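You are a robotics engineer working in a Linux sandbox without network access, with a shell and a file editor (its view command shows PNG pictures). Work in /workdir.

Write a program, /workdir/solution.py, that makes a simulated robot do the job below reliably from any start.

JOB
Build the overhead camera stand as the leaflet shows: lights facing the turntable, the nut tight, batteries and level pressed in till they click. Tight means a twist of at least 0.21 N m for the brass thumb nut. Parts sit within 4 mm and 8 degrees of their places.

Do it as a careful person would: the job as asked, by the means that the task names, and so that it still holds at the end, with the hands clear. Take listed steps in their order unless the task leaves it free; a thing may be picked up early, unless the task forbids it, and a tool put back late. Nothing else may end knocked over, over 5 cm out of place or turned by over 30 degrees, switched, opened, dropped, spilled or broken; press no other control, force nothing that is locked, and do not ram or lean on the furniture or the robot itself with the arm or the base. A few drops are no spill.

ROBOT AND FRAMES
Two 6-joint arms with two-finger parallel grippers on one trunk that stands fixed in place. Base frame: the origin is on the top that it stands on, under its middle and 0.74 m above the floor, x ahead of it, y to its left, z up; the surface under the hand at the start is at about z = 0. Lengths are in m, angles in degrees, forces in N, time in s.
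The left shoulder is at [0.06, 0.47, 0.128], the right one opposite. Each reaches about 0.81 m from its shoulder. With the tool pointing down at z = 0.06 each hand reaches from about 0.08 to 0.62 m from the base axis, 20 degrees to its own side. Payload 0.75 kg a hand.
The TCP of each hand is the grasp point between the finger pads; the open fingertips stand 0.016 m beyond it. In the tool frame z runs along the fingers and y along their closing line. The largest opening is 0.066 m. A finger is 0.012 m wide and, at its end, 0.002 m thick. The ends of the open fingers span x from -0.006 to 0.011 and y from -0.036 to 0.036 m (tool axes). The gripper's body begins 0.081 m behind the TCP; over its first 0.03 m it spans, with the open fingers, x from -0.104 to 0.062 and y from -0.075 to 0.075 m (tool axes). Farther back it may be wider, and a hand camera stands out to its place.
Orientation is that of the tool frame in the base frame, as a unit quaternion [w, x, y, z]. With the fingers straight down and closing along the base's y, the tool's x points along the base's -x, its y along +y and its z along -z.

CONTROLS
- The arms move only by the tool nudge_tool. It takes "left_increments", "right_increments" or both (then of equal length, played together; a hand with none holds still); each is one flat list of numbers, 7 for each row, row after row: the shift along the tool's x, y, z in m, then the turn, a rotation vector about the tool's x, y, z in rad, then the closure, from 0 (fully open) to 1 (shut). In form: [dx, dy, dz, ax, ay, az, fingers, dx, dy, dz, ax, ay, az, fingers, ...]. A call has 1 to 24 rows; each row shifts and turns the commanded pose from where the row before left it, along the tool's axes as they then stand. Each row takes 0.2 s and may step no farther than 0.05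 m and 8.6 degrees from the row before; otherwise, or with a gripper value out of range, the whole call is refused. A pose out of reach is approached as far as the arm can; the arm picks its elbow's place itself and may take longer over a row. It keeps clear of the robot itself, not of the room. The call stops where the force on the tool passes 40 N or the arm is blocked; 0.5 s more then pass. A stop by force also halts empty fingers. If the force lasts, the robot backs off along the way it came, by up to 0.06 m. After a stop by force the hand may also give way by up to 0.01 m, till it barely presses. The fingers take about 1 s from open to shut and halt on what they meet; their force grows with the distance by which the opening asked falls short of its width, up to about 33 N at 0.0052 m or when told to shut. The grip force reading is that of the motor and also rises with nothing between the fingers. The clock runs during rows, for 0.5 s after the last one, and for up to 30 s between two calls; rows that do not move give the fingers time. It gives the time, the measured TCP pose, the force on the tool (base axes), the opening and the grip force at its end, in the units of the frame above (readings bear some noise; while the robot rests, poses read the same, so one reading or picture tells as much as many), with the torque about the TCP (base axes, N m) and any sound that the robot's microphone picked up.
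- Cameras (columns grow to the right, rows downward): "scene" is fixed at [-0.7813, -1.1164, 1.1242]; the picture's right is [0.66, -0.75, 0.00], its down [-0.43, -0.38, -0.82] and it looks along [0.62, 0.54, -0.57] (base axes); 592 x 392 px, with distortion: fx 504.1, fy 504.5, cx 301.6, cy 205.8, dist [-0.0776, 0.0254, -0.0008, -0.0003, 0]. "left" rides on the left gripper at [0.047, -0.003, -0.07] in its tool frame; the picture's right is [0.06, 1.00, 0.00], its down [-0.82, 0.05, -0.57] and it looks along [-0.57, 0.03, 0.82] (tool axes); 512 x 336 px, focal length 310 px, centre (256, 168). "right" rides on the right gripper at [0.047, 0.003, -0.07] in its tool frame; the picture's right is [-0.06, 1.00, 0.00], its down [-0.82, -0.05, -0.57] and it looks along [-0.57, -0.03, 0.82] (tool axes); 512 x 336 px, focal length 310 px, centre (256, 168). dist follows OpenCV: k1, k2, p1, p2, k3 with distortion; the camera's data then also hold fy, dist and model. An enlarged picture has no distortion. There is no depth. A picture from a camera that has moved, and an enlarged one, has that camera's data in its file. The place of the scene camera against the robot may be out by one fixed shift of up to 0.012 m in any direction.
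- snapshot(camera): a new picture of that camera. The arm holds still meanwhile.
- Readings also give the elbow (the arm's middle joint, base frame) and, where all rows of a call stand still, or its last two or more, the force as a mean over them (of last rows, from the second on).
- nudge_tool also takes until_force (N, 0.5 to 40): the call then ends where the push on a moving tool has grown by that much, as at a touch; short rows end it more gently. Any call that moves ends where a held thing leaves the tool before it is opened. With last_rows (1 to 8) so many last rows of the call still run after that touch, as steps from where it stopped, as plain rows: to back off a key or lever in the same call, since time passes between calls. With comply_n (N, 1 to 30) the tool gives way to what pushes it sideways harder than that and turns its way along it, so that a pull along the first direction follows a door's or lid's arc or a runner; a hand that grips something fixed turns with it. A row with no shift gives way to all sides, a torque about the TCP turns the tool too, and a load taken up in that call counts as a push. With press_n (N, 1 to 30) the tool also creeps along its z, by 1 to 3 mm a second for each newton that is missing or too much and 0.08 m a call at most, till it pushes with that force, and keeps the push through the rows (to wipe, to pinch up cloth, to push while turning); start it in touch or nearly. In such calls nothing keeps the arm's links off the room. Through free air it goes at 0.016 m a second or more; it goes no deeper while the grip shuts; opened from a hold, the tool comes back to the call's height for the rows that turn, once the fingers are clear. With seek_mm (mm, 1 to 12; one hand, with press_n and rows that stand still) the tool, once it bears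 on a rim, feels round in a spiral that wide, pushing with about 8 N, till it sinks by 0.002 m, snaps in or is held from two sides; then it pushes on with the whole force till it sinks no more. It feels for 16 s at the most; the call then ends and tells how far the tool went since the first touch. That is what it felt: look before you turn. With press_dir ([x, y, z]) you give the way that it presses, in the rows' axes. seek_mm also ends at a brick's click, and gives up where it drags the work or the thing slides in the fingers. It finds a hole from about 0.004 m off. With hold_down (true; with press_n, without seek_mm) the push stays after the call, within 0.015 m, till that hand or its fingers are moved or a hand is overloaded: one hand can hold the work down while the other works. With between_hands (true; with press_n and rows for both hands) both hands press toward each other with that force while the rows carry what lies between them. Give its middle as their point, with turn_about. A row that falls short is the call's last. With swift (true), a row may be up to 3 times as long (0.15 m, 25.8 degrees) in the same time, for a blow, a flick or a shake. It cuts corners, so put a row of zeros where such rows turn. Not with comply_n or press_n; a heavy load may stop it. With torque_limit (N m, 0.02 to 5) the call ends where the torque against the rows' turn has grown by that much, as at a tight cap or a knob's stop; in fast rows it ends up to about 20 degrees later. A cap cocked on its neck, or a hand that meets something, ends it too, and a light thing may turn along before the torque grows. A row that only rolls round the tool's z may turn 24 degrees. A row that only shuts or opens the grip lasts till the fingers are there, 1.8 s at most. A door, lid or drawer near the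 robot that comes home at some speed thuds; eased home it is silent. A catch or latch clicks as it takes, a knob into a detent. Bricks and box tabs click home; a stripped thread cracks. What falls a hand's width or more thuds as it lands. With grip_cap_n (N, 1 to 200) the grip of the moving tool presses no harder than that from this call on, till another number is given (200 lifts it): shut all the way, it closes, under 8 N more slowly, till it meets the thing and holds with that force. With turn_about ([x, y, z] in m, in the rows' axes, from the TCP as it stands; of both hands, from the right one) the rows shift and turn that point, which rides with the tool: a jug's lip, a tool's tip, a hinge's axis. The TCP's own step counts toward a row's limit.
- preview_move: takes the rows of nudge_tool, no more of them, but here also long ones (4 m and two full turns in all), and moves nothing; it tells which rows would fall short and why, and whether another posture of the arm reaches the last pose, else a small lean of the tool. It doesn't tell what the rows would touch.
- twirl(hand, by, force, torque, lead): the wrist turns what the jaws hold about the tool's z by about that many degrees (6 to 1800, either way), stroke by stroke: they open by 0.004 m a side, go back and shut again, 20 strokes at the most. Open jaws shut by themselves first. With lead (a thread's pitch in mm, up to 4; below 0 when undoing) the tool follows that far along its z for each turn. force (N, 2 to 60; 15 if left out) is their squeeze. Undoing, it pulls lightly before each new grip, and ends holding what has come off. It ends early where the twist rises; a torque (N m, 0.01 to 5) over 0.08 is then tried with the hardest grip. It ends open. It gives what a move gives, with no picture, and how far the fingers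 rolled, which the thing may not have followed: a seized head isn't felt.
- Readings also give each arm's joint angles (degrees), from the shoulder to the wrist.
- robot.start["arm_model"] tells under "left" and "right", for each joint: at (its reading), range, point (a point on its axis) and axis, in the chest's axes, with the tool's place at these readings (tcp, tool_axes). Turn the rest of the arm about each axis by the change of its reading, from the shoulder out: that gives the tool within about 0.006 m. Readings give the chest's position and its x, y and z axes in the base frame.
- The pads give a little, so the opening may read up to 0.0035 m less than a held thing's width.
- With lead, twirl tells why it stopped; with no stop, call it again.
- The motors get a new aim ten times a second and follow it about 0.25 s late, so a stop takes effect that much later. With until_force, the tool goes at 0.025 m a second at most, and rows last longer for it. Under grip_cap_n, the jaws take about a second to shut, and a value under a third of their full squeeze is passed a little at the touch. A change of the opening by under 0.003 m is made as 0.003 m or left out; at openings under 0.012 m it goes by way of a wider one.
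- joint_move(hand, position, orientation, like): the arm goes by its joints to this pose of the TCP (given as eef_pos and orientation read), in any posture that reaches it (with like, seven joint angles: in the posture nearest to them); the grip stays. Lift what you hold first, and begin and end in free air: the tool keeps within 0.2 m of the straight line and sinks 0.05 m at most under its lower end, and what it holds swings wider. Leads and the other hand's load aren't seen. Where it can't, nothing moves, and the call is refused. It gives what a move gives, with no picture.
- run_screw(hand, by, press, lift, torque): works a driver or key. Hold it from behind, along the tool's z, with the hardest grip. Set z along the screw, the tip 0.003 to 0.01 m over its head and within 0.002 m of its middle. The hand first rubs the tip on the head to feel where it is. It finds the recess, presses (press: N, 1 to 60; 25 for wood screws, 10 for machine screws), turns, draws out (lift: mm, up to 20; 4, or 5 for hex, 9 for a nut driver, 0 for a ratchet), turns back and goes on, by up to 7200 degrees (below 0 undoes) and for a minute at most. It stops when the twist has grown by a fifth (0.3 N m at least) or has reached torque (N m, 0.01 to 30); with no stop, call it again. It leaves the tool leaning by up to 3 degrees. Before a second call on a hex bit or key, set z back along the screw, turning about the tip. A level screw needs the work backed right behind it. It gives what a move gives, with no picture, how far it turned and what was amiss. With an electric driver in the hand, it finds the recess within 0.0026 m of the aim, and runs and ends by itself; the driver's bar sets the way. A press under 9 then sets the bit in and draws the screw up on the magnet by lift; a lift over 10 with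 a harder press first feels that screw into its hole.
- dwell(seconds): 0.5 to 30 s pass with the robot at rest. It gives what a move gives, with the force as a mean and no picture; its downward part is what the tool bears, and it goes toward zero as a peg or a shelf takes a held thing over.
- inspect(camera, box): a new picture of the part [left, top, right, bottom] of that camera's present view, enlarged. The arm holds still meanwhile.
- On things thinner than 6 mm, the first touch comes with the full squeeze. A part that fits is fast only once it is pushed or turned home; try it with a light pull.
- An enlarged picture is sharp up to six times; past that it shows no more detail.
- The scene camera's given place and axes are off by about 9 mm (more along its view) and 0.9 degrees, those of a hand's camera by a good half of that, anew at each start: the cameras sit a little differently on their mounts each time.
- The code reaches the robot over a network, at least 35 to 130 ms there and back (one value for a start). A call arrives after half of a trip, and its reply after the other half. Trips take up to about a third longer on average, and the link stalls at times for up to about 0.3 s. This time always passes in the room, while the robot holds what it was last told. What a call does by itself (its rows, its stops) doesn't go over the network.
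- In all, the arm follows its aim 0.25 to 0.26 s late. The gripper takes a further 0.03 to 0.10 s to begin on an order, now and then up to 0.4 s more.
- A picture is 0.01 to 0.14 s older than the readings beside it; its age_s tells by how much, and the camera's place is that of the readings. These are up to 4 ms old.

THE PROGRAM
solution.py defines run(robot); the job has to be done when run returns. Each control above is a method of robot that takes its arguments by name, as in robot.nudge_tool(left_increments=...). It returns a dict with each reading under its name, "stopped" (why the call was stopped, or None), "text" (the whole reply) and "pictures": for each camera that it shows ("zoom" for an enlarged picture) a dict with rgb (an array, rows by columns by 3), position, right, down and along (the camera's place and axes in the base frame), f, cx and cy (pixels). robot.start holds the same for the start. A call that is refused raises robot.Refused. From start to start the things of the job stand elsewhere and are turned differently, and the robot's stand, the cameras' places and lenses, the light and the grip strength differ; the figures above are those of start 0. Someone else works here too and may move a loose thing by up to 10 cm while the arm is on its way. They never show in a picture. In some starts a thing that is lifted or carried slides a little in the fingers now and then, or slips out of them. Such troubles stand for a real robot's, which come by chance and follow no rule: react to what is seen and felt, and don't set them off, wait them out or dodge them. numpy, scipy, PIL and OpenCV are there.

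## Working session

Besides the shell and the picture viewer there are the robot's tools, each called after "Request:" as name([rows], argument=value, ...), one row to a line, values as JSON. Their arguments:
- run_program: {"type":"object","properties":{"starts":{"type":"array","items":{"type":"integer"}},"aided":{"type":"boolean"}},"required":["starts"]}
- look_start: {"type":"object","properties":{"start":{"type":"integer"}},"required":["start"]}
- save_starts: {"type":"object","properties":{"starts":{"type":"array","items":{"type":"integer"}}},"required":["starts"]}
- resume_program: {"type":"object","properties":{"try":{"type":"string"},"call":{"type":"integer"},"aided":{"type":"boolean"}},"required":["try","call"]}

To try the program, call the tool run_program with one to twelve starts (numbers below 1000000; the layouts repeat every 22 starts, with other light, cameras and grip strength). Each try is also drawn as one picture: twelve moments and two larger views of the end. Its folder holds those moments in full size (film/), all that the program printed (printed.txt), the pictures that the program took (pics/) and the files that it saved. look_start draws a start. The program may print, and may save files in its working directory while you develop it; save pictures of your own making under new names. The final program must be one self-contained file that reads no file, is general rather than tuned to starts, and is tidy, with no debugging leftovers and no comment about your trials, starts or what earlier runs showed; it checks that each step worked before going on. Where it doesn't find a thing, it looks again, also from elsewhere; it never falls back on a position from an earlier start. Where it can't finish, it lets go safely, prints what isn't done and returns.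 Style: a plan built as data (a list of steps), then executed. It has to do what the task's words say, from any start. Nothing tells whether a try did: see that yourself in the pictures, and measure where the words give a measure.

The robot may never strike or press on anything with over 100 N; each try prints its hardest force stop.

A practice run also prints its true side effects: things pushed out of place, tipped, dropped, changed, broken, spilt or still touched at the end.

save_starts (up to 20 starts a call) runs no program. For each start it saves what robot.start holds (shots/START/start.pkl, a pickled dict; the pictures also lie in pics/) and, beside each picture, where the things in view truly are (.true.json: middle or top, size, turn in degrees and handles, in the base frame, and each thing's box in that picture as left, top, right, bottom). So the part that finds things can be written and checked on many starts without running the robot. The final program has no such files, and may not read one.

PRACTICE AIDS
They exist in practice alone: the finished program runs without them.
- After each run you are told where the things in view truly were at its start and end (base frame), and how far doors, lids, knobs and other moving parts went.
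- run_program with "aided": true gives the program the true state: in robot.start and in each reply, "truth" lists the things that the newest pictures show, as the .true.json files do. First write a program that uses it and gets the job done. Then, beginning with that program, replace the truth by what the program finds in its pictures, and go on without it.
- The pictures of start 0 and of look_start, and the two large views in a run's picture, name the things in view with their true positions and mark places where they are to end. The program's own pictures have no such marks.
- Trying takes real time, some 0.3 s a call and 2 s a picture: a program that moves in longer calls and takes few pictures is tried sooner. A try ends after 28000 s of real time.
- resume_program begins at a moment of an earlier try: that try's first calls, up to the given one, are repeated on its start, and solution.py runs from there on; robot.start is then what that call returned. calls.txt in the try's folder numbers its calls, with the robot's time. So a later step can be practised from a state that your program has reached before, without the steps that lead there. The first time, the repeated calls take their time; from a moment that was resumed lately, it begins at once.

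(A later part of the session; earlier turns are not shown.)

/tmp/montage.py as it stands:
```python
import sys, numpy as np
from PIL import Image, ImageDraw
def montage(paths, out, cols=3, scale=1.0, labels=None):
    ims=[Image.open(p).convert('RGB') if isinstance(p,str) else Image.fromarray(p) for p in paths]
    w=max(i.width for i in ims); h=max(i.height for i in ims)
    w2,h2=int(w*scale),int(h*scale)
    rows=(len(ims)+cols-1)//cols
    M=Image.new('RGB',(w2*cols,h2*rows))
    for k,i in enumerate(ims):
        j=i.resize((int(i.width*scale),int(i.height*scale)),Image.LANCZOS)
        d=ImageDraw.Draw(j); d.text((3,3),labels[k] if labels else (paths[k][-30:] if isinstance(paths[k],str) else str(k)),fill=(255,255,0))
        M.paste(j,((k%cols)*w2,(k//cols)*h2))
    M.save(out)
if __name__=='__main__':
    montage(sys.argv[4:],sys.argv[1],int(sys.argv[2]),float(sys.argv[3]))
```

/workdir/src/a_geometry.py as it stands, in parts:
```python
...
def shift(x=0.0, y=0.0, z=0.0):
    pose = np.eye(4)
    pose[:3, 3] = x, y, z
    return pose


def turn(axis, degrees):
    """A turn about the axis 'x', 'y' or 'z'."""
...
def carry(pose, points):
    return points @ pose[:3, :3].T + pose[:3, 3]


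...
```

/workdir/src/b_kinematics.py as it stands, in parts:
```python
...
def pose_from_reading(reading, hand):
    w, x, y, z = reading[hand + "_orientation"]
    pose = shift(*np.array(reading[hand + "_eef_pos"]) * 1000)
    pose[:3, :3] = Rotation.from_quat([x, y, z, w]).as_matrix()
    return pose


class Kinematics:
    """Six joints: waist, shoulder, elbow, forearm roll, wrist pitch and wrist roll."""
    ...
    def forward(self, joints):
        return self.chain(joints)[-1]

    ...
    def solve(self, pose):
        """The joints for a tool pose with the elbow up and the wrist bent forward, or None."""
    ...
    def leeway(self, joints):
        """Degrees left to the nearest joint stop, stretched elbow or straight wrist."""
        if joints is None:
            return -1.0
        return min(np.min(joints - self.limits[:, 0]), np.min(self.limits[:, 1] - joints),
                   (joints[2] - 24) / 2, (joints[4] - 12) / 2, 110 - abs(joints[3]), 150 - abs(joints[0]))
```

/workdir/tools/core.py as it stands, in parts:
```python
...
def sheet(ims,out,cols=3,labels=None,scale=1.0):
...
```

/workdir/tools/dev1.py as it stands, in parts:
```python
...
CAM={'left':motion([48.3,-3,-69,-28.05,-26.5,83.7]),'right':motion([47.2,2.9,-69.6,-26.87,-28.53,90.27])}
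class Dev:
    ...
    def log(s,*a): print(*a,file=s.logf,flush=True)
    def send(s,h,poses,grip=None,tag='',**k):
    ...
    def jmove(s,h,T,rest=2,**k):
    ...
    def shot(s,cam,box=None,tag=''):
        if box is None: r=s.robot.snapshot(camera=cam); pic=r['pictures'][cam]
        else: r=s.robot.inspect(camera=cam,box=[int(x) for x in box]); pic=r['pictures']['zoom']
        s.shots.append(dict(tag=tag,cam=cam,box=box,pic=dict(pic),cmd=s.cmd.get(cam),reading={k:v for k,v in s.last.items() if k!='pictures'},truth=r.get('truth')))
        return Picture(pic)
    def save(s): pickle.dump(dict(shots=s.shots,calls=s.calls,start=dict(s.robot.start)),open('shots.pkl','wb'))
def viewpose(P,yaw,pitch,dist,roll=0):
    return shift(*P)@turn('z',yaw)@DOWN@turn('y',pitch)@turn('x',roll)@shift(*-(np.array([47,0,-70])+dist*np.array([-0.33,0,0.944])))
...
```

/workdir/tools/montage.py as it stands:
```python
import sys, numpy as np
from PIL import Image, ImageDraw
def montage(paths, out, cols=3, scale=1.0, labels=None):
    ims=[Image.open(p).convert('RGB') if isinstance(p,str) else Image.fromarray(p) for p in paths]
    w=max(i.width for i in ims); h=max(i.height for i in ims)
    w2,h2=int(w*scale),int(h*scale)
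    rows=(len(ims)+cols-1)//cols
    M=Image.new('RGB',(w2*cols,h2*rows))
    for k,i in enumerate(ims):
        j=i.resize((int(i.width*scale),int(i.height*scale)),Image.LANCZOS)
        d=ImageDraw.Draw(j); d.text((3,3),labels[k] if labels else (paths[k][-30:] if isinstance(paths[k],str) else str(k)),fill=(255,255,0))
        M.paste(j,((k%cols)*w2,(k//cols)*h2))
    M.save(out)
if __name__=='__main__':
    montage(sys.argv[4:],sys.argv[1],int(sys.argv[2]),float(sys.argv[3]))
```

```bash
cd /workdir && cat tools/core.py tools/ba.py tools/dev1.py; cat /tmp/t4.py /tmp/t6.py
```

```text
"""dev: load src modules (a..upto) into one namespace"""
import glob, os, pickle, sys, json
import numpy as np, cv2
from PIL import Image
np.set_printoptions(precision=2,suppress=True,linewidth=200)
for _f in sorted(glob.glob('/workdir/src/[a-z]_*.py')):
    exec(compile(open(_f).read(),_f,'exec'),globals())
def overlay(pic, sightings, scale=2, gamma=0.6, crop=None):
    im=(255*(pic.rgb/255.)**gamma).astype(np.uint8)
    im=cv2.resize(im,None,fx=scale,fy=scale,interpolation=cv2.INTER_CUBIC)
    cols=[(255,0,0),(0,255,0),(0,120,255),(255,255,0),(255,0,255),(0,255,255)]
    k=0
    for s in sightings:
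        if s.picture is not pic or not s.fitted: continue
        t=s.find_trace(sightings)
        for u,v in t.pixel:
            x,y=int((u+.5)*scale),int((v+.5)*scale)
            im[y:y+1,x:x+1]=cols[k%6]
            if scale>=2: im[y:y+2,x:x+2]=cols[k%6]
        k+=1
    return im
def sheet(ims,out,cols=3,labels=None,scale=1.0):
    h=max(i.shape[0] for i in ims); w=max(i.shape[1] for i in ims)
    M=np.zeros((h*((len(ims)+cols-1)//cols),w*cols,3),np.uint8)
    for k,i in enumerate(ims):
        i=np.ascontiguousarray(i).copy()
        if labels: cv2.putText(i,str(labels[k]),(4,16),cv2.FONT_HERSHEY_SIMPLEX,0.5,(255,255,0),1,cv2.LINE_AA)
        M[(k//cols)*h:(k//cols)*h+i.shape[0],(k%cols)*w:(k%cols)*w+i.shape[1]]=i
    if scale!=1: M=cv2.resize(M,None,fx=scale,fy=scale,interpolation=cv2.INTER_AREA)
    Image.fromarray(M).save(out if '/' in out else '/workdir/pics/'+out)
import sys; sys.path.insert(0,'/workdir/tools')
from core import *
def finger_masks(pic):
    # crude: two big wedges in the camera frame (dev only)
    out=[]
    for poly in ([[150,92],[156,135],[60,340],[-10,340],[-10,135]],[[336,105],[328,145],[410,340],[520,340],[520,165]],[[145,108],[156,150],[60,340],[-10,340],[-10,160]],[[370,92],[358,130],[470,340],[520,340],[520,110]]):
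        r=np.c_[(np.array(poly)-[256,168])/310.3,np.ones(len(poly))]
        h=cv2.convexHull(r[:,:2].astype(np.float32))[:,0]; r=np.c_[h,np.ones(len(h))]
        out.append(Solid(r*20,r*21))
    return Shape(*out,spacing=10)
MASK=finger_masks(None)
def views(run,tags=None,idx=None):
    d=pickle.load(open(f'/workdir/runs/{run}/shots.pkl','rb'))
    return [(i,s,Picture(s['pic'])) for i,s in enumerate(d['shots']) if (tags is None or s['tag'] in tags) and (idx is None or i in idx)]
def bundle(build,params,free,groups,rounds=(6,5,4,3,3,2,2,2),sig=3.0,verbose=True):
    """groups: list of lists of Sightings (each group shares an eye); fitted sightings with .model=True use build(params)"""
    params=dict(params); p0=dict(params)
    for radius in rounds:
        sh=build(**params); alt=[build(**{**params,k:params[k]+1e-3}) for k in free]
        frames=list(dict.fromkeys(f for g in groups for s in g if s.fitted for f in (s.eye,s.frame) if f is not None and f.free))
        n=len(free); N=np.zeros((n+6*len(frames),)*2); b=np.zeros(len(N))
        at={f:slice(n+6*i,n+6*i+6) for i,f in enumerate(frames)}
        for i,k in enumerate(free): N[i,i]=1/sig**2; b[i]=(p0[k]-params[k])/sig**2
        for f,a in at.items(): N[a,a]=np.linalg.inv(f.doubt); b[a]=N[a,a]@step_of(inverse(f.pose)@f.expected)
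        sup=[]
        for g in groups:
            for s in g:
                if getattr(s,'model',False): s.shape=sh
            for s in g:
                if not s.fitted: continue
                t=s.find_trace(g)
                if len(t.point)<5: continue
                off,clear=s.match(radius); w=s.weights(off,clear,0.6*radius)
                sup.append(np.average(clear/(1+(off/1.2)**4),weights=t.weight))
                J=np.zeros((len(off),len(N))); sl=s.slopes()
                for f,blk in zip((s.frame,s.eye),sl):
                    if f in at: J[:,at[f]]=blk
                if getattr(s,'model',False):
                    eye=inverse(s.pose())[:3,3]; base=sh.facing(eye)[1]
                    for i,a in enumerate(alt):
                        q=a.facing(eye)[1]
                        if q.shape==base.shape: J[:,i]=np.sum(sl[0][:,:3]*(q-base)[t.index],1)/1e-3
                N+=J.T@(J*w[:,None]); b+=J.T@(w*off)
        C=np.linalg.inv(N); x=C@b
        for i,k in enumerate(free): params[k]+=x[i]
        for f,a in at.items(): f.pose=f.pose@motion(x[a]); f.cov=C[a,a]
    sh=build(**params)
    for g in groups:
        for s in g:
            if getattr(s,'model',False): s.shape=sh
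    if verbose:
        print(' '.join(f'{k}={params[k]:.2f}±{np.sqrt(C[i,i]):.2f}' for i,k in enumerate(free))); print('support',np.array(sup))
    return params
def setup(shape,vs,pose,doubt=(12,12,8,2,2,1.5),others=(),zoomonly=False):
    groups=[]; body=Frame(pose)
    for i,s,p in vs:
        if s['box'] is None or not groups:
            eye=Frame(p.told,doubt); groups.append([])
        else:
            eye=groups[-1][0].eye; p.drift=inverse(groups[-1][0].picture.told)@p.told
        m=Sighting(p,shape,body,eye); m.model=True
        groups[-1]+=[m,Sighting(p,MASK,Frame(np.eye(4)),None,False)]+[Sighting(p,sh,Frame(T),eye,False) for sh,T in others]
    for g in groups:
        search(g[0].eye,[s for s in g if s.picture is g[0].picture]); refine([s for s in g if s.picture is g[0].picture]); 
        if len(g)>2+len(others):
            e=g[0].eye; keep=(e.expected,e.doubt); e.expected=e.pose.copy(); e.doubt=np.diag([1.5,1.5,3,.5,.5,1])**2; search(e,g); e.expected,e.doubt=keep; refine(g)
    return groups
def show(groups,out,zoom=True,cols=3,scale=1,n=9):
    ims=[overlay(s.picture,g,scale) for g in groups for s in g if getattr(s,'model',False) and (zoom is None or (s.picture.f>320)==zoom)]
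    sheet(ims[:n],out,cols)
import sys; sys.path.insert(0,'/workdir/tools')
from core import *
CAM={'left':motion([48.3,-3,-69,-28.05,-26.5,83.7]),'right':motion([47.2,2.9,-69.6,-26.87,-28.53,90.27])}
class Dev:
    def __init__(s,robot):
        s.robot=robot; s.last=robot.start; s.cmd={h:pose_from_reading(robot.start,h) for h in('left','right')}; s.grip={'left':0,'right':0}
        s.K={h:Kinematics(robot.start,h) for h in s.cmd}
        s.shots=[]; s.calls=[]; s.logf=open('log.txt','w')
    def log(s,*a): print(*a,file=s.logf,flush=True)
    def send(s,h,poses,grip=None,tag='',**k):
        if grip is not None: s.grip[h]=grip
        for i in range(0,len(poses),24):
            rows=[]
            for T in poses[i:i+24]:
                st=step_of(inverse(s.cmd[h])@T); rows+=[*(st[:3]/1000),*(st[3:]*DEG),s.grip[h]]; s.cmd[h]=T
            r=s.last=s.robot.nudge_tool(**{h+'_increments':[float(x) for x in rows]},**k)
            s.calls.append(dict(tag=tag,hand=h,cmd=s.cmd[h].copy(),reading={k:v for k,v in r.items() if k!='pictures'}))
            if r['stopped'] or gap_between(s.cmd[h],pose_from_reading(r,h))[0]>15:
                s.log('stopped',r['text']); s.cmd[h]=pose_from_reading(r,h); return r
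        return r
    def jmove(s,h,T,rest=2,**k):
        K=s.K[h]; q0=K.solve(s.cmd[h]); q1=K.solve(T)
        if K.leeway(q1)<2: s.log('unreachable',h,T[:3,3],q1); return None
        n=1
        while True:
            P=[s.cmd[h]]+[K.forward(q0+(q1-q0)*i/n) for i in range(1,n+1)]
            g=np.array([gap_between(a,b) for a,b in zip(P,P[1:])]).max(0)
            if g[0]<40 and g[1]<8.3: break
            n+=1
        return s.send(h,P[1:]+[P[-1]]*rest,**k)
    def shot(s,cam,box=None,tag=''):
        if box is None: r=s.robot.snapshot(camera=cam); pic=r['pictures'][cam]
        else: r=s.robot.inspect(camera=cam,box=[int(x) for x in box]); pic=r['pictures']['zoom']
        s.shots.append(dict(tag=tag,cam=cam,box=box,pic=dict(pic),cmd=s.cmd.get(cam),reading={k:v for k,v in s.last.items() if k!='pictures'},truth=r.get('truth')))
        return Picture(pic)
    def save(s): pickle.dump(dict(shots=s.shots,calls=s.calls,start=dict(s.robot.start)),open('shots.pkl','wb'))
def viewpose(P,yaw,pitch,dist,roll=0):
    return shift(*P)@turn('z',yaw)@DOWN@turn('y',pitch)@turn('x',roll)@shift(*-(np.array([47,0,-70])+dist*np.array([-0.33,0,0.944])))
def base0(z0=3,z1=11,py=-27.5,pd=10,ph=17,pt=6,ph2=19,sx=125,sw=12.75,st=2.85,sh=36,cy=77.5,cw=20.65,ct=2.95,ch=61,lx=72,ly=52.5,la=35,lw=61.9,ld=5.1,lt=2.95,lh=25,c=1.5,W=299.4,D=204.4,f=0.3):
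    return Shape(box(W,D,(z0,z1),fillet=f),cylinder(pd,(z1,ph),at=(0,py)),
      *[s for k in(-1,1) for s in socket(sw,sw,st,(z1,sh),c,at=(k*sx,py))],*socket(cw,cw,ct,(z1,ch),c,at=(0,cy)),
      *[s for k in(-1,1) for s in socket(lw,ld,lt,(z1,lh),c,at=(k*lx,ly),yaw=-k*la)],spacing=1.5,marks=[ring_mark(pt,ph2,(0,py))])
import sys; sys.path.insert(0,'/workdir/tools')
from dev1 import *
from scipy.optimize import least_squares
out=pickle.load(open('/tmp/cal11.pkl','rb')); st=pickle.load(open('/workdir/shots/11/start.pkl','rb'))
for h in ('right','left'):
    K=Kinematics(st,h); D=[o for o in out if o['h']==h and o['support']>0.8 and o['tag']=='cal']
    for o in D: o['q']=K.solve(o['told']@inverse(CAM[h]))
    def grav(q):
        fr=K.chain(q); m=[(carry(fr[1],np.array([20,0,150.])),0.8),(carry(fr[2],np.array([0,0,150.])),0.6),(carry(fr[5],np.array([-5,0,80.])),0.9)]
        t=[]
        for j,(f,ax) in enumerate(zip(fr[:6],'zyyzyz')):
            a=f[:3,'xyz'.index(ax)]*K.sense[j]
            t.append(sum(a@np.cross((p-f[:3,3])/1000,[0,0,-9.81*w]) for (p,w),first in zip(m,(1,2,5)) if j<=first))
        return np.array(t)
    for o in D: o['g']=grav(o['q']); o['s']=np.clip((K.solve(o['cmd'])-o['q']-[0,-.4,.15,0,-.2,0])/0.1,-1,1)
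    def res(x,mode):
        r=[]
        for o in D:
            dq=x[:6].copy()
            if 'g' in mode: dq+=x[18:24]*o['g']
            if 't' in mode: dq+=x[24:30]*np.tanh(o['g']/[1,.3,.3,.05,.05,.02])
            if 's' in mode: dq+=x[30:36]*o['s']
            if 'k' in mode: dq+=x[36:42]*(o['q']-[60,20,70,0,80,0])/50
            T=motion(x[12:18])@K.forward(o['q']+dq)@CAM[h]@motion(x[6:12])
            r.append(step_of(inverse(T)@o['true']))
        return np.array(r)
    for mode in ('','g','gt','gs','gk','gtsk'):
        f=least_squares(lambda x:np.r_[(res(x,mode)/[1,1,1,.2,.2,.2]).ravel(),x/np.r_[[2]*6,4,4,4,.5,.5,.5,1,1,.1,.01,.01,.5,[2]*24]],np.zeros(42),loss='soft_l1')
        print(h,len(D),mode,'rms',res(f.x,mode).std(0),'\n  off',f.x[:6],'cam',f.x[6:12],'g',f.x[18:24],'t',f.x[24:30],'s',f.x[30:36],'k',f.x[36:42])
    print('meas sd',np.mean([np.sqrt(np.diag(o['cov'])) for o in D],0))
K=Kinematics(st,'right'); R=[o for o in out if o['tag']=='ramp']
q0=K.solve(R[0]['told']@inverse(CAM['right'])); q1=K.solve(R[0]['true']@inverse(CAM['right']))
for o in R:
    a=K.solve(o['told']@inverse(CAM['right']))-q0; b=K.solve(o['true']@inverse(CAM['right']))-q1
    print(a,b-a)
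import sys; sys.path.insert(0,'/workdir/tools')
from ba import *
import inspect
def P0(f): return {k:v.default for k,v in inspect.signature(f).parameters.items()}
def arm(bw=30,y0=-16,t=10,hw=15,ry=52,ro=24.5,ri=18.6,rh=16,tw=64,ty=105,td=48,th=12.5,iw=57,idp=39,wt=3,wh=18.5,ld=34,ld2=31,c=1.5):
    return Shape(box(bw,ty-td/2-y0,(0,t),at=(0,(y0+ty-td/2)/2),holes=[box(hw,hw,(-1,20))]),
      cylinder(ro,(t,rh),at=(0,ry),holes=[cylinder(ri,(t,30),at=(0,ry))]),
      box(tw,td,(0,th-1.5),at=(0,ty),holes=[cylinder(ld2,(-1,30),at=(0,ty))]),box(tw,td,(th-1.5,th),at=(0,ty),holes=[cylinder(ld,(-1,30),at=(0,ty))]),*socket(iw,idp,wt,(th,wh),c,at=(0,ty)))
P=P0(arm)
for it in range(2):
    g=setup(arm(**P),views('005_start4',['arm']),shift(306,412)@turn('z',-99+180)@shift(y=-57))
    P=bundle(arm,P,[k for k in P if k not in ('ty','c')],g,rounds=(8,6,4,3,2,2))
ims=[overlay(s.picture,x,1) for x in g for s in x if getattr(s,'model',False) and s.picture.f>320]
def light(W=56,y0=-12,y1=12,H=50,pw=31,pd=15,pt=2.5,ph=36,pf=5,ry=20,rw=2.5,rh=42,lw=10,lt=2.5,bh=6,c=1.5):
    # front is +y
    return Shape(box(W,y1-y0,(0,H),at=(0,(y0+y1)/2),fillet=0.6),*socket(pw,pd,pt,(0,pf,ph),c,at=(0,y0-pt-pd/2)),
      *[box(rw,ry-y1,(0,rh),at=(k*(W-rw)/2,(ry+y1)/2)) for k in(-1,1)],*[box(lw,lt,(0,rh),at=(k*(W-lw)/2,ry+lt/2)) for k in(-1,1)],box(W,ry+lt-y1,(0,bh),at=(0,(y1+ry+lt)/2)))
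P=P0(light)
for yaw in (0,180):
    g=setup(light(**P),views('005_start4',['light1']),shift(403,601)@turn('z',-22+yaw)@shift(y=4.5))
    print(yaw,[x[0].support for x in g])
    if yaw==0 or g[0][0].support>best[0][0].support: best=g; by=yaw
g=best+setup(light(**P),views('005_start4',['light2']),shift(417,505)@turn('z',166+by)@shift(y=4.5))
ims+=[overlay(s.picture,x,1) for x in g for s in x if getattr(s,'model',False) and s.picture.f>320]
sheet(ims,'m2.png',3,scale=1.25)
```

View /workdir/start0/pics/000_scene.png

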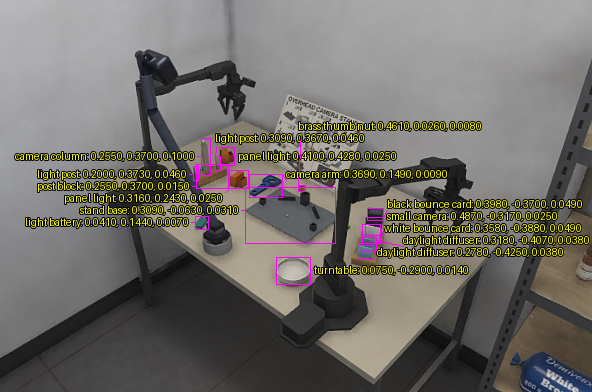

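```bash
cd /workdir && python3 - <<'E'
import json,glob
for k in range(20):
    d=json.load(open(f'shots/{k}/pics/'+[f for f in __import__('os').listdir(f'shots/{k}/pics') if 'scene' in f and 'true' in f][0]))
    if k==0: print(json.dumps(d)[:3000])
E
ls shots/0/pics; ls runs/007_start11 runs/007_start11/film; nproc; free -g
```

```text
{"time_s": 0.0, "things": [{"name": "stand base", "centre": [0.309, -0.063, 0.031], "size": [0.3, 0.205, 0.061], "yaw": -88.0, "tilt": 0, "foot_top_z": [0.0, 0.061], "box": [245, 187, 335, 243]}, {"name": "turntable", "centre": [0.075, -0.29, 0.014], "size": [0.11, 0.11, 0.028], "yaw": 117.0, "tilt": 0, "foot_top_z": [0.0, 0.028], "box": [276, 257, 310, 284]}, {"name": "camera column", "centre": [0.255, 0.37, 0.1], "size": [0.02, 0.02, 0.187], "yaw": -93.0, "tilt": 0, "foot_top_z": [0.006, 0.193], "box": [201, 138, 210, 175]}, {"name": "camera arm", "centre": [0.369, 0.149, 0.009], "size": [0.064, 0.146, 0.018], "yaw": 93.0, "tilt": 0, "foot_top_z": [0.0, 0.019], "box": [249, 174, 282, 197]}, {"name": "small camera", "centre": [0.487, -0.317, 0.025], "size": [0.056, 0.038, 0.05], "yaw": 124.0, "tilt": 0, "foot_top_z": [0.0, 0.05], "box": [367, 208, 383, 220]}, {"name": "light post", "centre": [0.2, 0.373, 0.046], "size": [0.012, 0.012, 0.08], "yaw": -93.0, "tilt": 0, "foot_top_z": [0.006, 0.086], "box": [193, 166, 198, 180]}, {"name": "panel light", "centre": [0.41, 0.428, 0.025], "size": [0.056, 0.055, 0.05], "yaw": -120.0, "tilt": 0, "foot_top_z": [0.0, 0.05], "box": [219, 147, 234, 165]}, {"name": "daylight diffuser", "centre": [0.278, -0.425, 0.038], "size": [0.048, 0.004, 0.064], "yaw": -66.0, "tilt": 0, "foot_top_z": [0.006, 0.07], "box": [357, 245, 373, 259]}, {"name": "light post", "centre": [0.309, 0.367, 0.046], "size": [0.012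, 0.012, 0.08], "yaw": -93.0, "tilt": 0, "foot_top_z": [0.006, 0.086], "box": [215, 156, 220, 170]}, {"name": "panel light", "centre": [0.316, 0.243, 0.025], "size": [0.056, 0.055, 0.05], "yaw": -170.0, "tilt": 0, "foot_top_z": [0.0, 0.05], "box": [229, 170, 248, 188]}, {"name": "daylight diffuser", "centre": [0.318, -0.407, 0.038], "size": [0.048, 0.004, 0.064], "yaw": -66.0, "tilt": 0, "foot_top_z": [0.006, 0.07], "box": [361, 237, 376, 250]}, {"name": "white bounce card", "centre": [0.358, -0.388, 0.049], "size": [0.06, 0.004, 0.085], "yaw": -66.0, "tilt": 0, "foot_top_z": [0.006, 0.091], "box": [362, 224, 380, 243]}, {"name": "black bounce card", "centre": [0.398, -0.37, 0.049], "size": [0.06, 0.004, 0.085], "yaw": -66.0, "tilt": 0, "foot_top_z": [0.006, 0.091], "box": [365, 217, 383, 235]}, {"name": "brass thumb nut", "centre": [0.461, 0.026, 0.008], "size": [0.028, 0.028, 0.016], "yaw": 109.0, "tilt": 0, "foot_top_z": [0.0, 0.016], "box": [298, 185, 305, 191]}, {"name": "light battery", "centre": [0.041, 0.144, 0.007], "size": [0.03, 0.014, 0.056], "yaw": 117.0, "tilt": 90, "foot_top_z": [0.0, 0.014], "box": [195, 216, 208, 229]}, {"name": "post block", "centre": [0.255, 0.37, 0.015], "size": [0.16, 0.06, 0.03], "yaw": -3.0, "tilt": 0, "foot_top_z": [0.0, 0.03], "box": [196, 164, 228, 188]}]}
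000_left.json
000_left.png
000_left.true.json
000_right.json
000_right.png
000_right.true.json
000_scene.json
000_scene.png
000_scene.true.json
runs/007_start11:
calls.txt
film
film.png
log.txt
pics
printed.txt
shots.pkl
solution.py

runs/007_start11/film:
00_0s.png
01_18s.png
02_36s.png
03_54s.png
04_74s.png
05_94s.png
06_110s.png
07_130s.png
08_156s.png
09_186s.png
10_220s.png
11_256s.png
2
               total        used        free      shared  buff/cache   available
Mem:               3           0           3           0           0           3
Swap:              0           0           0
```

```bash
cd /workdir && python3 tools/montage.py pics/m1.png 3 1.0 shots/0/pics/000_left.png shots/0/pics/000_right.png shots/3/pics/000_left.png shots/7/pics/000_right.png shots/12/pics/000_left.png shots/16/pics/000_right.png && python3 - <<'E'
import pickle,numpy as np
np.set_printoptions(precision=3,suppress=True,linewidth=200)
st=pickle.load(open('shots/0/start.pkl','rb'))
print(st.keys())
print(st['arm_model']['left'])
for k in range(20):
    st=pickle.load(open(f'shots/{k}/start.pkl','rb'))
    print(k,st['left_eef_pos'],st['right_eef_pos'],st['chest position'],st['arm_model']['left']['point'][1],st['arm_model']['right']['point'][1])
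E
```

```text
dict_keys(['stopped', 'text', 't', 'left_eef_pos', 'left_orientation', 'left_wrist_force', 'left_torque', 'left_finger_gap', 'left_gripper_force', 'left_joint angles', 'left_elbow', 'right_eef_pos', 'right_orientation', 'right_wrist_force', 'right_torque', 'right_finger_gap', 'right_gripper_force', 'right_joint angles', 'right_elbow', 'chest position', 'chest axes', 'pictures', 'arm_model'])
{'at': [15.93, 1.85, 0.0, 84.66, -0.06, 94.63, 15.75], 'range': [[-175.0, 175.0], [-104.0, 70.0], [0.0, 0.0], [2.0, 178.0], [-175.0, 175.0], [-105.0, 126.0], [-175.0, 175.0]], 'point': [[0.06, 0.47, -0.048], [0.06, 0.47, 0.0], [0.06, 0.47, 0.0], [0.1266, 0.451, 0.298], [0.3185, 0.3962, 0.3101], [0.4145, 0.3688, 0.3162], [0.4125, 0.3695, 0.2115]], 'axis': [[0.0, 0.0, -1.0], [0.2744, 0.9616, 0.0], [0.0, 0.0, 0.0], [0.2744, 0.9616, 0.0], [-0.9598, 0.2739, -0.0608], [0.2744, 0.9616, 0.0011], [0.0189, -0.0065, 0.9998]], 'slides': [False, False, False, False, False, False, False], 'tcp': [0.4108, 0.3701, 0.1165], 'tool_axes': [[-0.9998, 0.0021, 0.0181], [0.0022, 1.0, 0.0065], [-0.0181, 0.0065, -0.9998]]}
0 [0.4105, 0.3704, 0.2444] [0.387, -0.6269, 0.2007] [-0.0, 0.0, 0.128] [0.06, 0.47, 0.0] [0.06, -0.47, 0.0]
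1 [0.3311, 0.1234, 0.2131] [0.2622, -0.1203, 0.2753] [0.0001, -0.0001, 0.128] [0.06, 0.47, 0.0] [0.06, -0.47, 0.0]
2 [0.3155, 0.2756, 0.2878] [0.3891, -0.6231, 0.1999] [0.0001, 0.0001, 0.128] [0.06, 0.47, 0.0] [0.06, -0.47, 0.0]
3 [0.2956, 0.1957, 0.2941] [0.2796, -0.0697, 0.2549] [-0.0001, -0.0001, 0.1281] [0.06, 0.47, 0.0] [0.06, -0.47, 0.0]
4 [0.3494, 0.4769, 0.316] [0.3949, -0.4692, 0.2022] [0.0, -0.0001, 0.128] [0.06, 0.47, 0.0] [0.06, -0.47, 0.0]
5 [0.2953, 0.1951, 0.2549] [0.2813, -0.0563, 0.241] [0.0001, 0.0001, 0.128] [0.06, 0.47, 0.0] [0.06, -0.47, 0.0]
6 [0.3961, 0.3214, 0.2504] [0.2805, -0.0612, 0.2118] [-0.0001, 0.0002, 0.1279] [0.06, 0.47, 0.0] [0.06, -0.47, 0.0]
7 [0.3249, 0.4768, 0.2737] [0.3957, -0.4711, 0.2673] [-0.0, -0.0001, 0.1278] [0.06, 0.47, 0.0] [0.06, -0.47, 0.0]
8 [0.3656, 0.3894, 0.2935] [0.3946, -0.4691, 0.2021] [0.0001, -0.0002, 0.1279] [0.06, 0.47, 0.0] [0.06, -0.47, 0.0]
9 [0.3678, 0.2898, 0.2375] [0.3825, -0.6386, 0.2547] [0.0001, 0.0, 0.128] [0.06, 0.47, 0.0] [0.06, -0.47, 0.0]
10 [0.3556, 0.306, 0.2825] [0.3878, -0.6246, 0.2034] [0.0001, 0.0001, 0.1281] [0.06, 0.47, 0.0] [0.06, -0.47, 0.0]
11 [0.3615, 0.4098, 0.3156] [0.2857, -0.0246, 0.2112] [-0.0, 0.0, 0.128] [0.06, 0.47, 0.0] [0.06, -0.47, 0.0]
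12 [0.3567, 0.3133, 0.2613] [0.3831, -0.6347, 0.1987] [-0.0001, 0.0001, 0.1281] [0.06, 0.47, 0.0] [0.06, -0.47, 0.0]
13 [0.335, 0.2509, 0.2688] [0.3478, -0.0451, 0.212] [-0.0001, -0.0, 0.1281] [0.06, 0.47, 0.0] [0.06, -0.47, 0.0]
14 [0.3442, 0.2375, 0.2471] [0.347, -0.054, 0.2109] [0.0, 0.0, 0.128] [0.06, 0.47, 0.0] [0.06, -0.47, 0.0]
15 [0.329, 0.4457, 0.3146] [0.3947, -0.4694, 0.2017] [0.0, 0.0, 0.128] [0.06, 0.47, 0.0] [0.06, -0.47, 0.0]
16 [0.3502, 0.4369, 0.2436] [0.3947, -0.4697, 0.2022] [0.0, -0.0001, 0.1279] [0.06, 0.47, 0.0] [0.06, -0.47, 0.0]
17 [0.2731, 0.3177, 0.3341] [0.4101, -0.5658, 0.1982] [0.0001, -0.0001, 0.1281] [0.06, 0.47, 0.0] [0.06, -0.47, 0.0]
18 [0.3233, 0.1417, 0.2125] [0.3248, -0.1369, 0.2592] [-0.0001, 0.0002, 0.128] [0.06, 0.47, 0.0] [0.06, -0.47, 0.0]
19 [0.3435, 0.0756, 0.2119] [0.358, -0.214, 0.2143] [-0.0001, 0.0, 0.1281] [0.06, 0.47, 0.0] [0.06, -0.47, 0.0]
```

View /workdir/pics/m1.png

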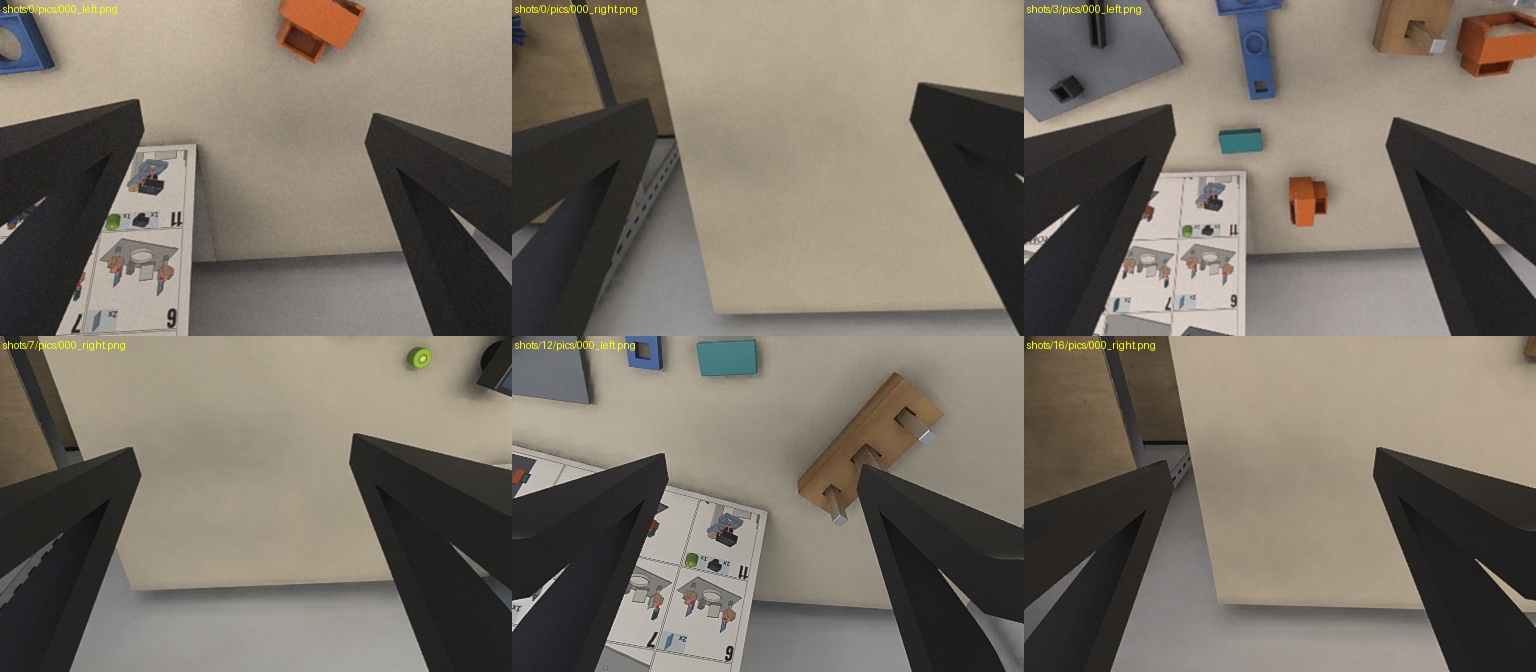

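```bash
cd /workdir && python3 - <<'E'
import pickle,numpy as np,json,glob,collections
d=pickle.load(open('runs/007_start11/shots.pkl','rb'))
s=d['shots'][20]
print({k:v for k,v in s['pic'].items() if k!='rgb'}); print(s['reading'])
s=[x for x in d['shots'] if x['box'] is not None][3]
print({k:v for k,v in s['pic'].items() if k!='rgb'},s['box'])
names=collections.Counter()
for k in range(20):
    seen=set()
    for f in glob.glob(f'shots/{k}/pics/*.true.json'):
        for t in json.load(open(f))['things']: seen.add((t['name'],tuple(t['centre'])))
    for n,_ in seen: names[n]+=1
print(names)
E
sed -n 1,12p runs/007_start11/calls.txt | cut -c1-300; cat runs/007_start11/log.txt | head
```

```text
{'position': array([0.1619, 0.0678, 0.2362]), 'right': array([0.604 , 0.796 , 0.0379]), 'down': array([ 0.5069, -0.4205,  0.7524]), 'along': array([ 0.6149, -0.4353, -0.6576]), 'f': 310.3, 'cx': 256.0, 'cy': 168.0, 'age_s': 0.05}
{'stopped': None, 'text': "t: 68.1\nleft_eef_pos: [0.302, 0.4488, 0.2789]\nleft_orientation: [-0.001, 0.0, 1.0, 0.0]\nleft_wrist_force: [-0.3, 0.1, -0.8]\nleft_mean force: [0.39, -0.3, 0.05]\nleft_torque: [0.01, -0.01, 0.04]\nleft_finger_gap: 0.066\nleft_gripper_force: 0.0\nleft_joint angles: [5.0, -21.2, 0.0, 101.7, 0.1, 99.6, 5.0]\nleft_elbow: [0.0071, 0.475, 0.429]\nright_eef_pos: [0.2129, 0.0319, 0.18]\nright_orientation: [0.118, 0.29, 0.949, -0.024]\nright_wrist_force: [-1.6, -10.1, -2.9]\nright_mean force: [-1.87, -10.46, -3.07]\nright_torque: [0.02, 0.06, 0.06]\nright_finger_gap: 0.0657\nright_gripper_force: 0.0\nright_joint angles: [78.1, 41.0, 0.0, 37.8, -13.8, 104.8, 108.9]\nright_elbow: [0.11, -0.2338, 0.315]\nright joints allow a turn about the tool's z of: [60.0, -280.0]\nchest position: [-0.0, 0.0, 0.128]\nchest axes: [[1.0, 0.0, 0.0], [0.0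, 1.0, 0.0], [0.0, 0.0, 1.0]]", 't': 68.1, 'left_eef_pos': [0.302, 0.4488, 0.2789], 'left_orientation': [-0.001, 0.0, 1.0, 0.0], 'left_wrist_force': [-0.3, 0.1, -0.8], 'left_mean force': [0.39, -0.3, 0.05], 'left_torque': [0.01, -0.01, 0.04], 'left_finger_gap': 0.066, 'left_gripper_force': 0.0, 'left_joint angles': [5.0, -21.2, 0.0, 101.7, 0.1, 99.6, 5.0], 'left_elbow': [0.0071, 0.475, 0.429], 'right_eef_pos': [0.2129, 0.0319, 0.18], 'right_orientation': [0.118, 0.29, 0.949, -0.024], 'right_wrist_force': [-1.6, -10.1, -2.9], 'right_mean force': [-1.87, -10.46, -3.07], 'right_torque': [0.02, 0.06, 0.06], 'right_finger_gap': 0.0657, 'right_gripper_force': 0.0, 'right_joint angles': [78.1, 41.0, 0.0, 37.8, -13.8, 104.8, 108.9], 'right_elbow': [0.11, -0.2338, 0.315], "right joints allow a turn about the tool's z of": [60.0, -280.0], 'chest position': [-0.0, 0.0, 0.128], 'chest axes': [[1.0, 0.0, 0.0], [0.0, 1.0, 0.0], [0.0, 0.0, 1.0]]}
{'position': array([ 0.2623, -0.0436,  0.2148]), 'right': array([ 0.0562,  0.9983, -0.0143]), 'down': array([ 0.9208, -0.0463,  0.3872]), 'along': array([ 0.3859, -0.0349, -0.9219]), 'f': 1861.7, 'cx': -473.0, 'cy': 1008.0, 'age_s': 0.032} [np.float64(335.6477170160133), np.float64(0.0), np.float64(420.7677170160133), np.float64(56.0)]
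Counter({'light post': 40, 'panel light': 40, 'daylight diffuser': 38, 'light battery': 24, 'black bounce card': 20, 'stand base': 20, 'camera column': 20, 'turntable': 20, 'brass thumb nut': 20, 'camera arm': 20, 'small camera': 20, 'white bounce card': 19, 'bubble level': 18, 'post block': 1})
1 1.6 s nudge_tool
2 5.6 s nudge_tool
3 6.6 s nudge_tool
4 6.7 s snapshot
5 8.1 s nudge_tool
6 8.2 s snapshot
7 9.4 s nudge_tool
8 9.5 s snapshot
9 10.7 s nudge_tool
10 10.8 s snapshot
11 12.0 s nudge_tool
12 12.1 s snapshot
```

```bash
cd /workdir && cat > /tmp/t7.py <<'E'
import sys; sys.path.insert(0,'/workdir/tools')
from core import *
ims=[];lab=[]
for k in range(20):
    st=pickle.load(open(f'shots/{k}/start.pkl','rb')); p=st['pictures']['scene']
    print(k,np.array(p['position']))
    if k not in (0,4,7,9,12,16): continue
    R=np.c_[p['right'],p['down'],p['along']]; C=np.array(p['position'])*1000
    xs=np.arange(-400,300,1.5); zs=np.arange(800,-50,-1.5)
    X,Z=np.meshgrid(xs,zs); P=np.stack([X,0*X,Z],-1).reshape(-1,3)
    Kc=np.array([[p['f'],0,p['cx']-.5],[0,p.get('fy',p['f']),p['cy']-.5],[0,0,1]])
    uv=cv2.projectPoints((P-C)@R,np.zeros(3),np.zeros(3),Kc,np.array(p.get('dist',[0]*5),float))[0].reshape(X.shape+(2,)).astype(np.float32)
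    im=cv2.remap(p['rgb'],uv,None,cv2.INTER_CUBIC); im=(255*(im/255.)**.6).astype(np.uint8)
    for x in range(-400,300,100): im[:,int((x+400)/1.5)]=(255,0,0) if x==0 else (0,160,0)
    for z in range(0,800,100): im[int((800-z)/1.5)]=(255,0,0) if z==0 else (0,160,0)
    ims.append(im); lab.append(k)
sheet(ims,'m1.png',3,lab)
import collections
rr=collections.defaultdict(list)
for k in range(20):
    seen=set()
    for f in glob.glob(f'shots/{k}/pics/*.true.json'):
        for t in json.load(open(f))['things']: seen.add((t['name'],tuple(t['centre'])))
    for n,c in seen: rr[n].append(min(np.hypot(c[0]-.06,c[1]-s*.47) for s in(-1,1))*1000)
for n in rr: print(n,int(min(rr[n])),int(max(rr[n])))
E
python3 /tmp/t7.py
```

```text
0 [-0.78 -1.12  1.12]
1 [-0.07 -0.7   0.87]
2 [-0.08  0.39  0.98]
3 [-0.24 -0.82  1.06]
4 [-0.17 -0.42  0.92]
5 [-0.33 -0.56  0.83]
6 [-0.1  -0.53  0.9 ]
7 [-0.06 -0.49  0.95]
8 [-0.17 -0.44  0.92]
9 [-0.3  -0.87  1.07]
10 [-0.45 -1.    0.87]
11 [-0.41  0.55  0.62]
12 [-0.46 -0.67  0.69]
13 [-0.04 -0.89  1.19]
14 [-0.35 -0.77  0.93]
15 [-0.48 -0.79  0.94]
16 [-0.3   0.72  0.85]
17 [-0.29 -1.05  0.85]
18 [-0.15 -0.63  0.82]
19 [-0.37 -0.81  0.97]
brass thumb nut 165 617
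post block 219 219
stand base 388 528
camera column 196 382
camera arm 203 595
white bounce card 228 409
black bounce card 272 441
small camera 254 619
turntable 176 445
light post 142 434
daylight diffuser 142 378
panel light 147 569
light battery 137 559
bubble level 240 593
```

View /workdir/pics/m1.png

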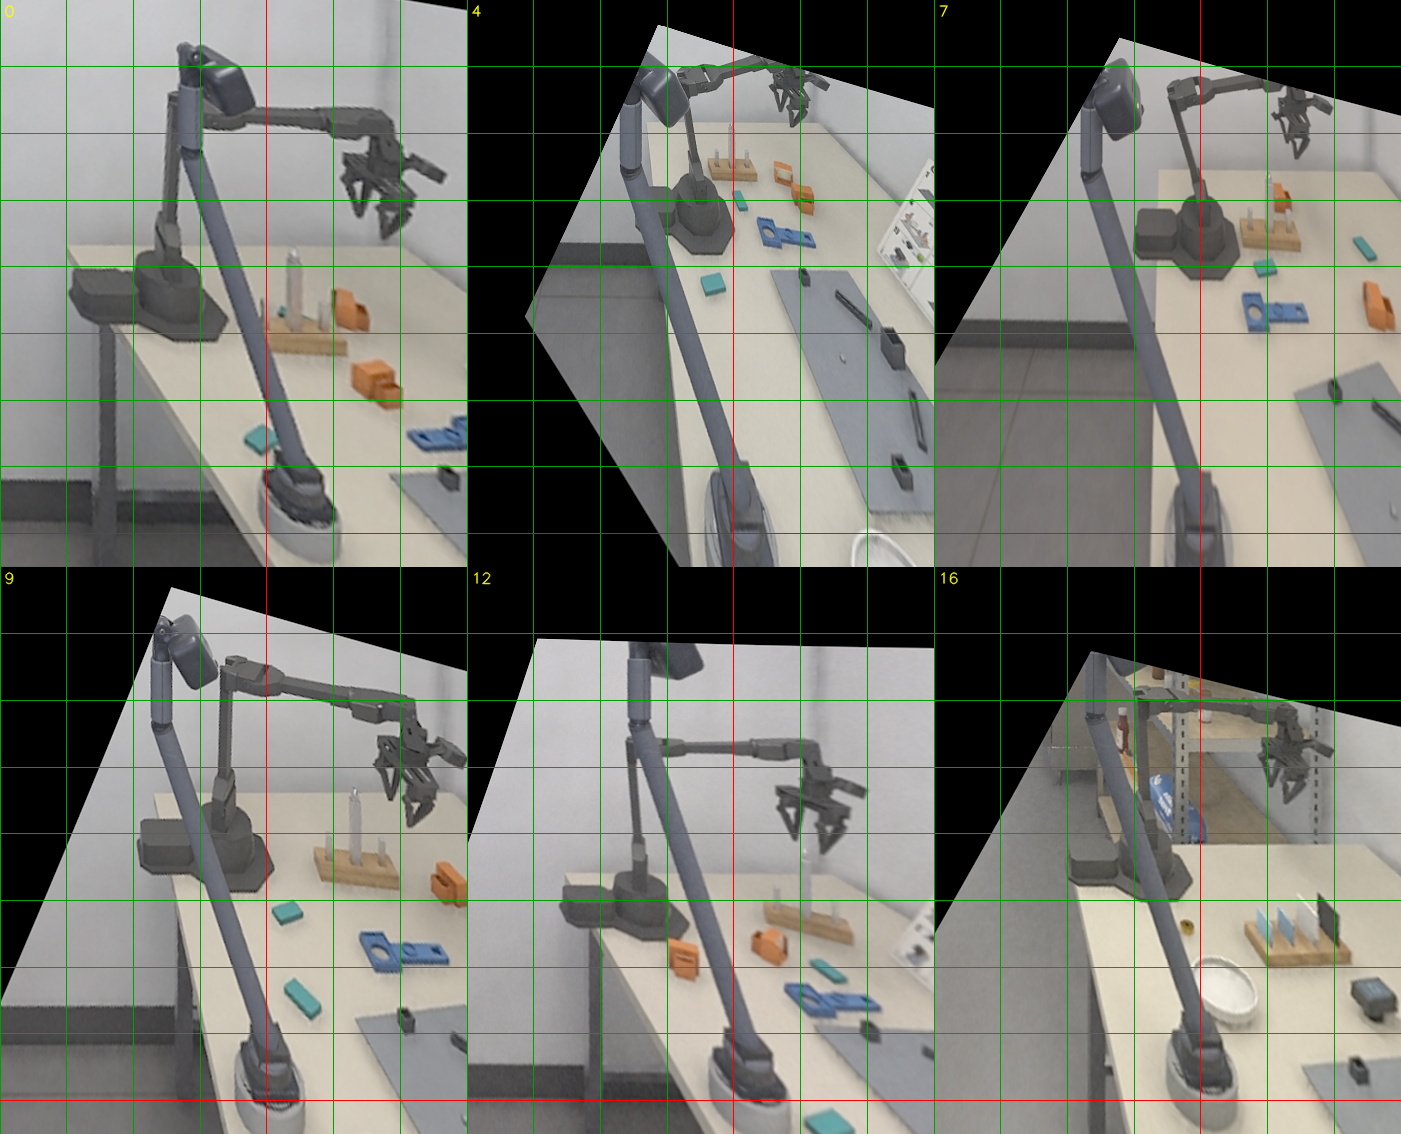

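```bash
cd /workdir
cat > solution.py <<'E'
import sys; sys.path.insert(0,'/workdir/tools')
from dev1 import *
import time
def run(robot):
    D=Dev(robot); t0=time.time()
    for h in ('left','right'):
        T=D.cmd[h].copy(); T[2,3]=max(T[2,3],330); T[:3,:3]=(T@turn('y',15))[:3,:3]
        D.jmove(h,T,rest=0)
    for h in ('left','right'):
        K=D.K[h]; D.jmove(h,K.forward(np.array([0,-30,100,0,80,0.])),rest=0)
    base=[t for t in robot.start['truth'] if t['name']=='stand base'][0]; B=np.array(base['centre'])*1000; B[2]=10
    for h in ('left','right'):
        K=D.K[h]
        for w in (-50,-20,10,40,68,95):
            D.jmove(h,K.forward(np.array([w,-38,100,0,72,168.])),rest=0); D.shot(h,tag='survey')
        s=1 if h=='left' else -1
        az=np.degrees(np.arctan2(B[1]-s*470,B[0]-60))
        for (dy,pitch,dist,roll) in ((150*s,-45,400,0),(90*s,-10,380,-20*s),(0,10,430,0),(-50*s,25,430,-20*s),(0,35,520,0),(45*s,15,430,25*s)):
            T=viewpose(B,az+dy,pitch,dist,roll); q=K.solve(T); D.log(h,q,T[:3,3],K.leeway(q))
        D.jmove(h,K.forward(np.array([0,-30,100,0,80,0.])),rest=0)
    D.log('survey done',time.time()-t0,D.last['t'])
    r=robot.snapshot(camera='left'); D.log([k for k in r]); 
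    # servo test
    h='right'; K=D.K[h]
    def jsend(qs,tag): 
        r=D.send(h,[K.forward(q) for q in qs],tag=tag); return K.solve(pose_from_reading(r,h)),pose_from_reading(r,h)
    targets=[shift(300,-250,240)@turn('z',30)@DOWN,shift(330,-50,250)@turn('z',70)@DOWN@turn('y',25)]
    for T in targets:
        q=K.solve(T); D.jmove(h,T); D.log('target',q,K.leeway(q))
        b=K.solve(shift(z=15)@T)-q; D.log('up',b); b=np.where(b<0,-1,1)*np.maximum(np.abs(b),1.5)
        for name,prof in (('v1',[1,1,.5,0]),('v2',[1,1,.75,.5,.25,0]),('v4',[1,1,.5,.2,.05,0]),('v5',[1,1,0])):
            bias=np.zeros(6)
            for it in range(5):
                m,P=jsend([q+bias+b*f for f in prof],name)
                D.log(name,it,'bias',bias,'err',m-q,'tip',carry(P,np.array([0,0,40.]))-carry(T,np.array([0,0,40.])))
                bias+=(q-m)*(1 if it==0 else .6)
            q2=K.solve(shift(z=-6)@T); m,P=jsend([(q+q2)/2+bias,q2+bias],'down')
            D.log(name,'down6 from rest',m-q2,'tip',carry(P,np.array([0,0,40.]))-carry(T,np.array([0,0,40.])))
            m,P=jsend([q2+bias+b*f for f in prof],name)
            D.log(name,'down6 redo',m-q2,'tip',carry(P,np.array([0,0,40.]))-carry(T,np.array([0,0,40.])))
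        for name,prof in (('d1',[1,-.8,.6,-.45,.3,-.2,.1,0]),('d2',[1,-1,.85,-.7,.6,-.5,.42,-.35,.28,-.2,.1,0])):
            bias=np.zeros(6)
            for it in range(4):
                m,P=jsend([q+bias+np.sign(b)*1.5*f for f in prof],name)
                D.log(name,it,'bias',bias,'err',m-q,'tip',carry(P,np.array([0,0,40.]))-carry(T,np.array([0,0,40.])))
                bias+=(q-m)*(1 if it==0 else .6)
    D.log('servo done',time.time()-t0,D.last['t'])
    D.jmove('right',shift(300,-120,330)@DOWN@turn('y',0))
    D.jmove('left',shift(300,130,420)@turn('z',-90)@DOWN@turn('y',75))
    for a in (0,45,90,135):
        D.jmove('right',shift(300,-120,300)@turn('z',a)@DOWN); D.shot('left',tag='hand')
    D.save(); print('real',time.time()-t0,'sim',D.last['t'])
E
export OMP_NUM_THREADS=1; python3 - <<'E'
import sys; sys.path.insert(0,'/workdir/tools')
from dev1 import *
st=pickle.load(open('/workdir/shots/0/start.pkl','rb'))
for h in('left','right'):
    K=Kinematics(st,h)
    for q in ([0,-30,100,0,80,0.],[95,-38,100,0,72,168.],[0,-38,100,0,72,168.]):
        T=K.forward(np.array(q)); C=T@CAM[h]; print(h,T[:3,3],T[:3,2],'cam',C[:3,3],C[:3,2],C[:3,1])
K=Kinematics(st,'left'); print(K.solve(shift(300,130,420)@turn('z',-90)@DOWN@turn('y',75)))
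K=Kinematics(st,'right'); print([K.solve(shift(300,-120,300)@turn('z',a)@DOWN) for a in(0,135)], K.solve(shift(300,-120,330)@DOWN))
E
```

```text
left [343.87 470.   347.21] [ 0.5   0.   -0.87] cam [267.54 467.   382.81] [ 0.91  0.03 -0.42] [0.42 0.05 0.91]
left [ 36.35 199.7  403.25] [-0.06 -0.72 -0.69] cam [ 30.7  216.64 485.62] [ 0.07 -0.2  -0.98] [ 0.21  0.96 -0.18]
left [331.33 470.   403.25] [ 0.72  0.   -0.69] cam [314.95 462.89 485.62] [ 0.19  0.09 -0.98] [-0.98  0.12 -0.18]
right [ 343.87 -470.    347.21] [ 0.5   0.   -0.87] cam [ 268.19 -467.1   383.88] [ 0.91 -0.03 -0.42] [ 0.42 -0.05  0.91]
right [  36.35 -199.7   403.25] [-0.06  0.72 -0.69] cam [  30.93 -217.82  485.25] [ 0.07  0.2  -0.98] [ 0.21 -0.96 -0.18]
right [ 331.33 -470.    403.25] [ 0.72  0.   -0.69] cam [ 313.76 -463.02  485.25] [ 0.19 -0.09 -0.98] [-0.98 -0.12 -0.18]
None
[array([ 55.56,  16.32,  54.02,  -0.  , 109.66,  55.56]), array([ 55.56,  16.32,  54.02,   0.  , 109.66, -79.44])] [ 55.56  20.13  41.85  -0.   118.03  55.56]
```

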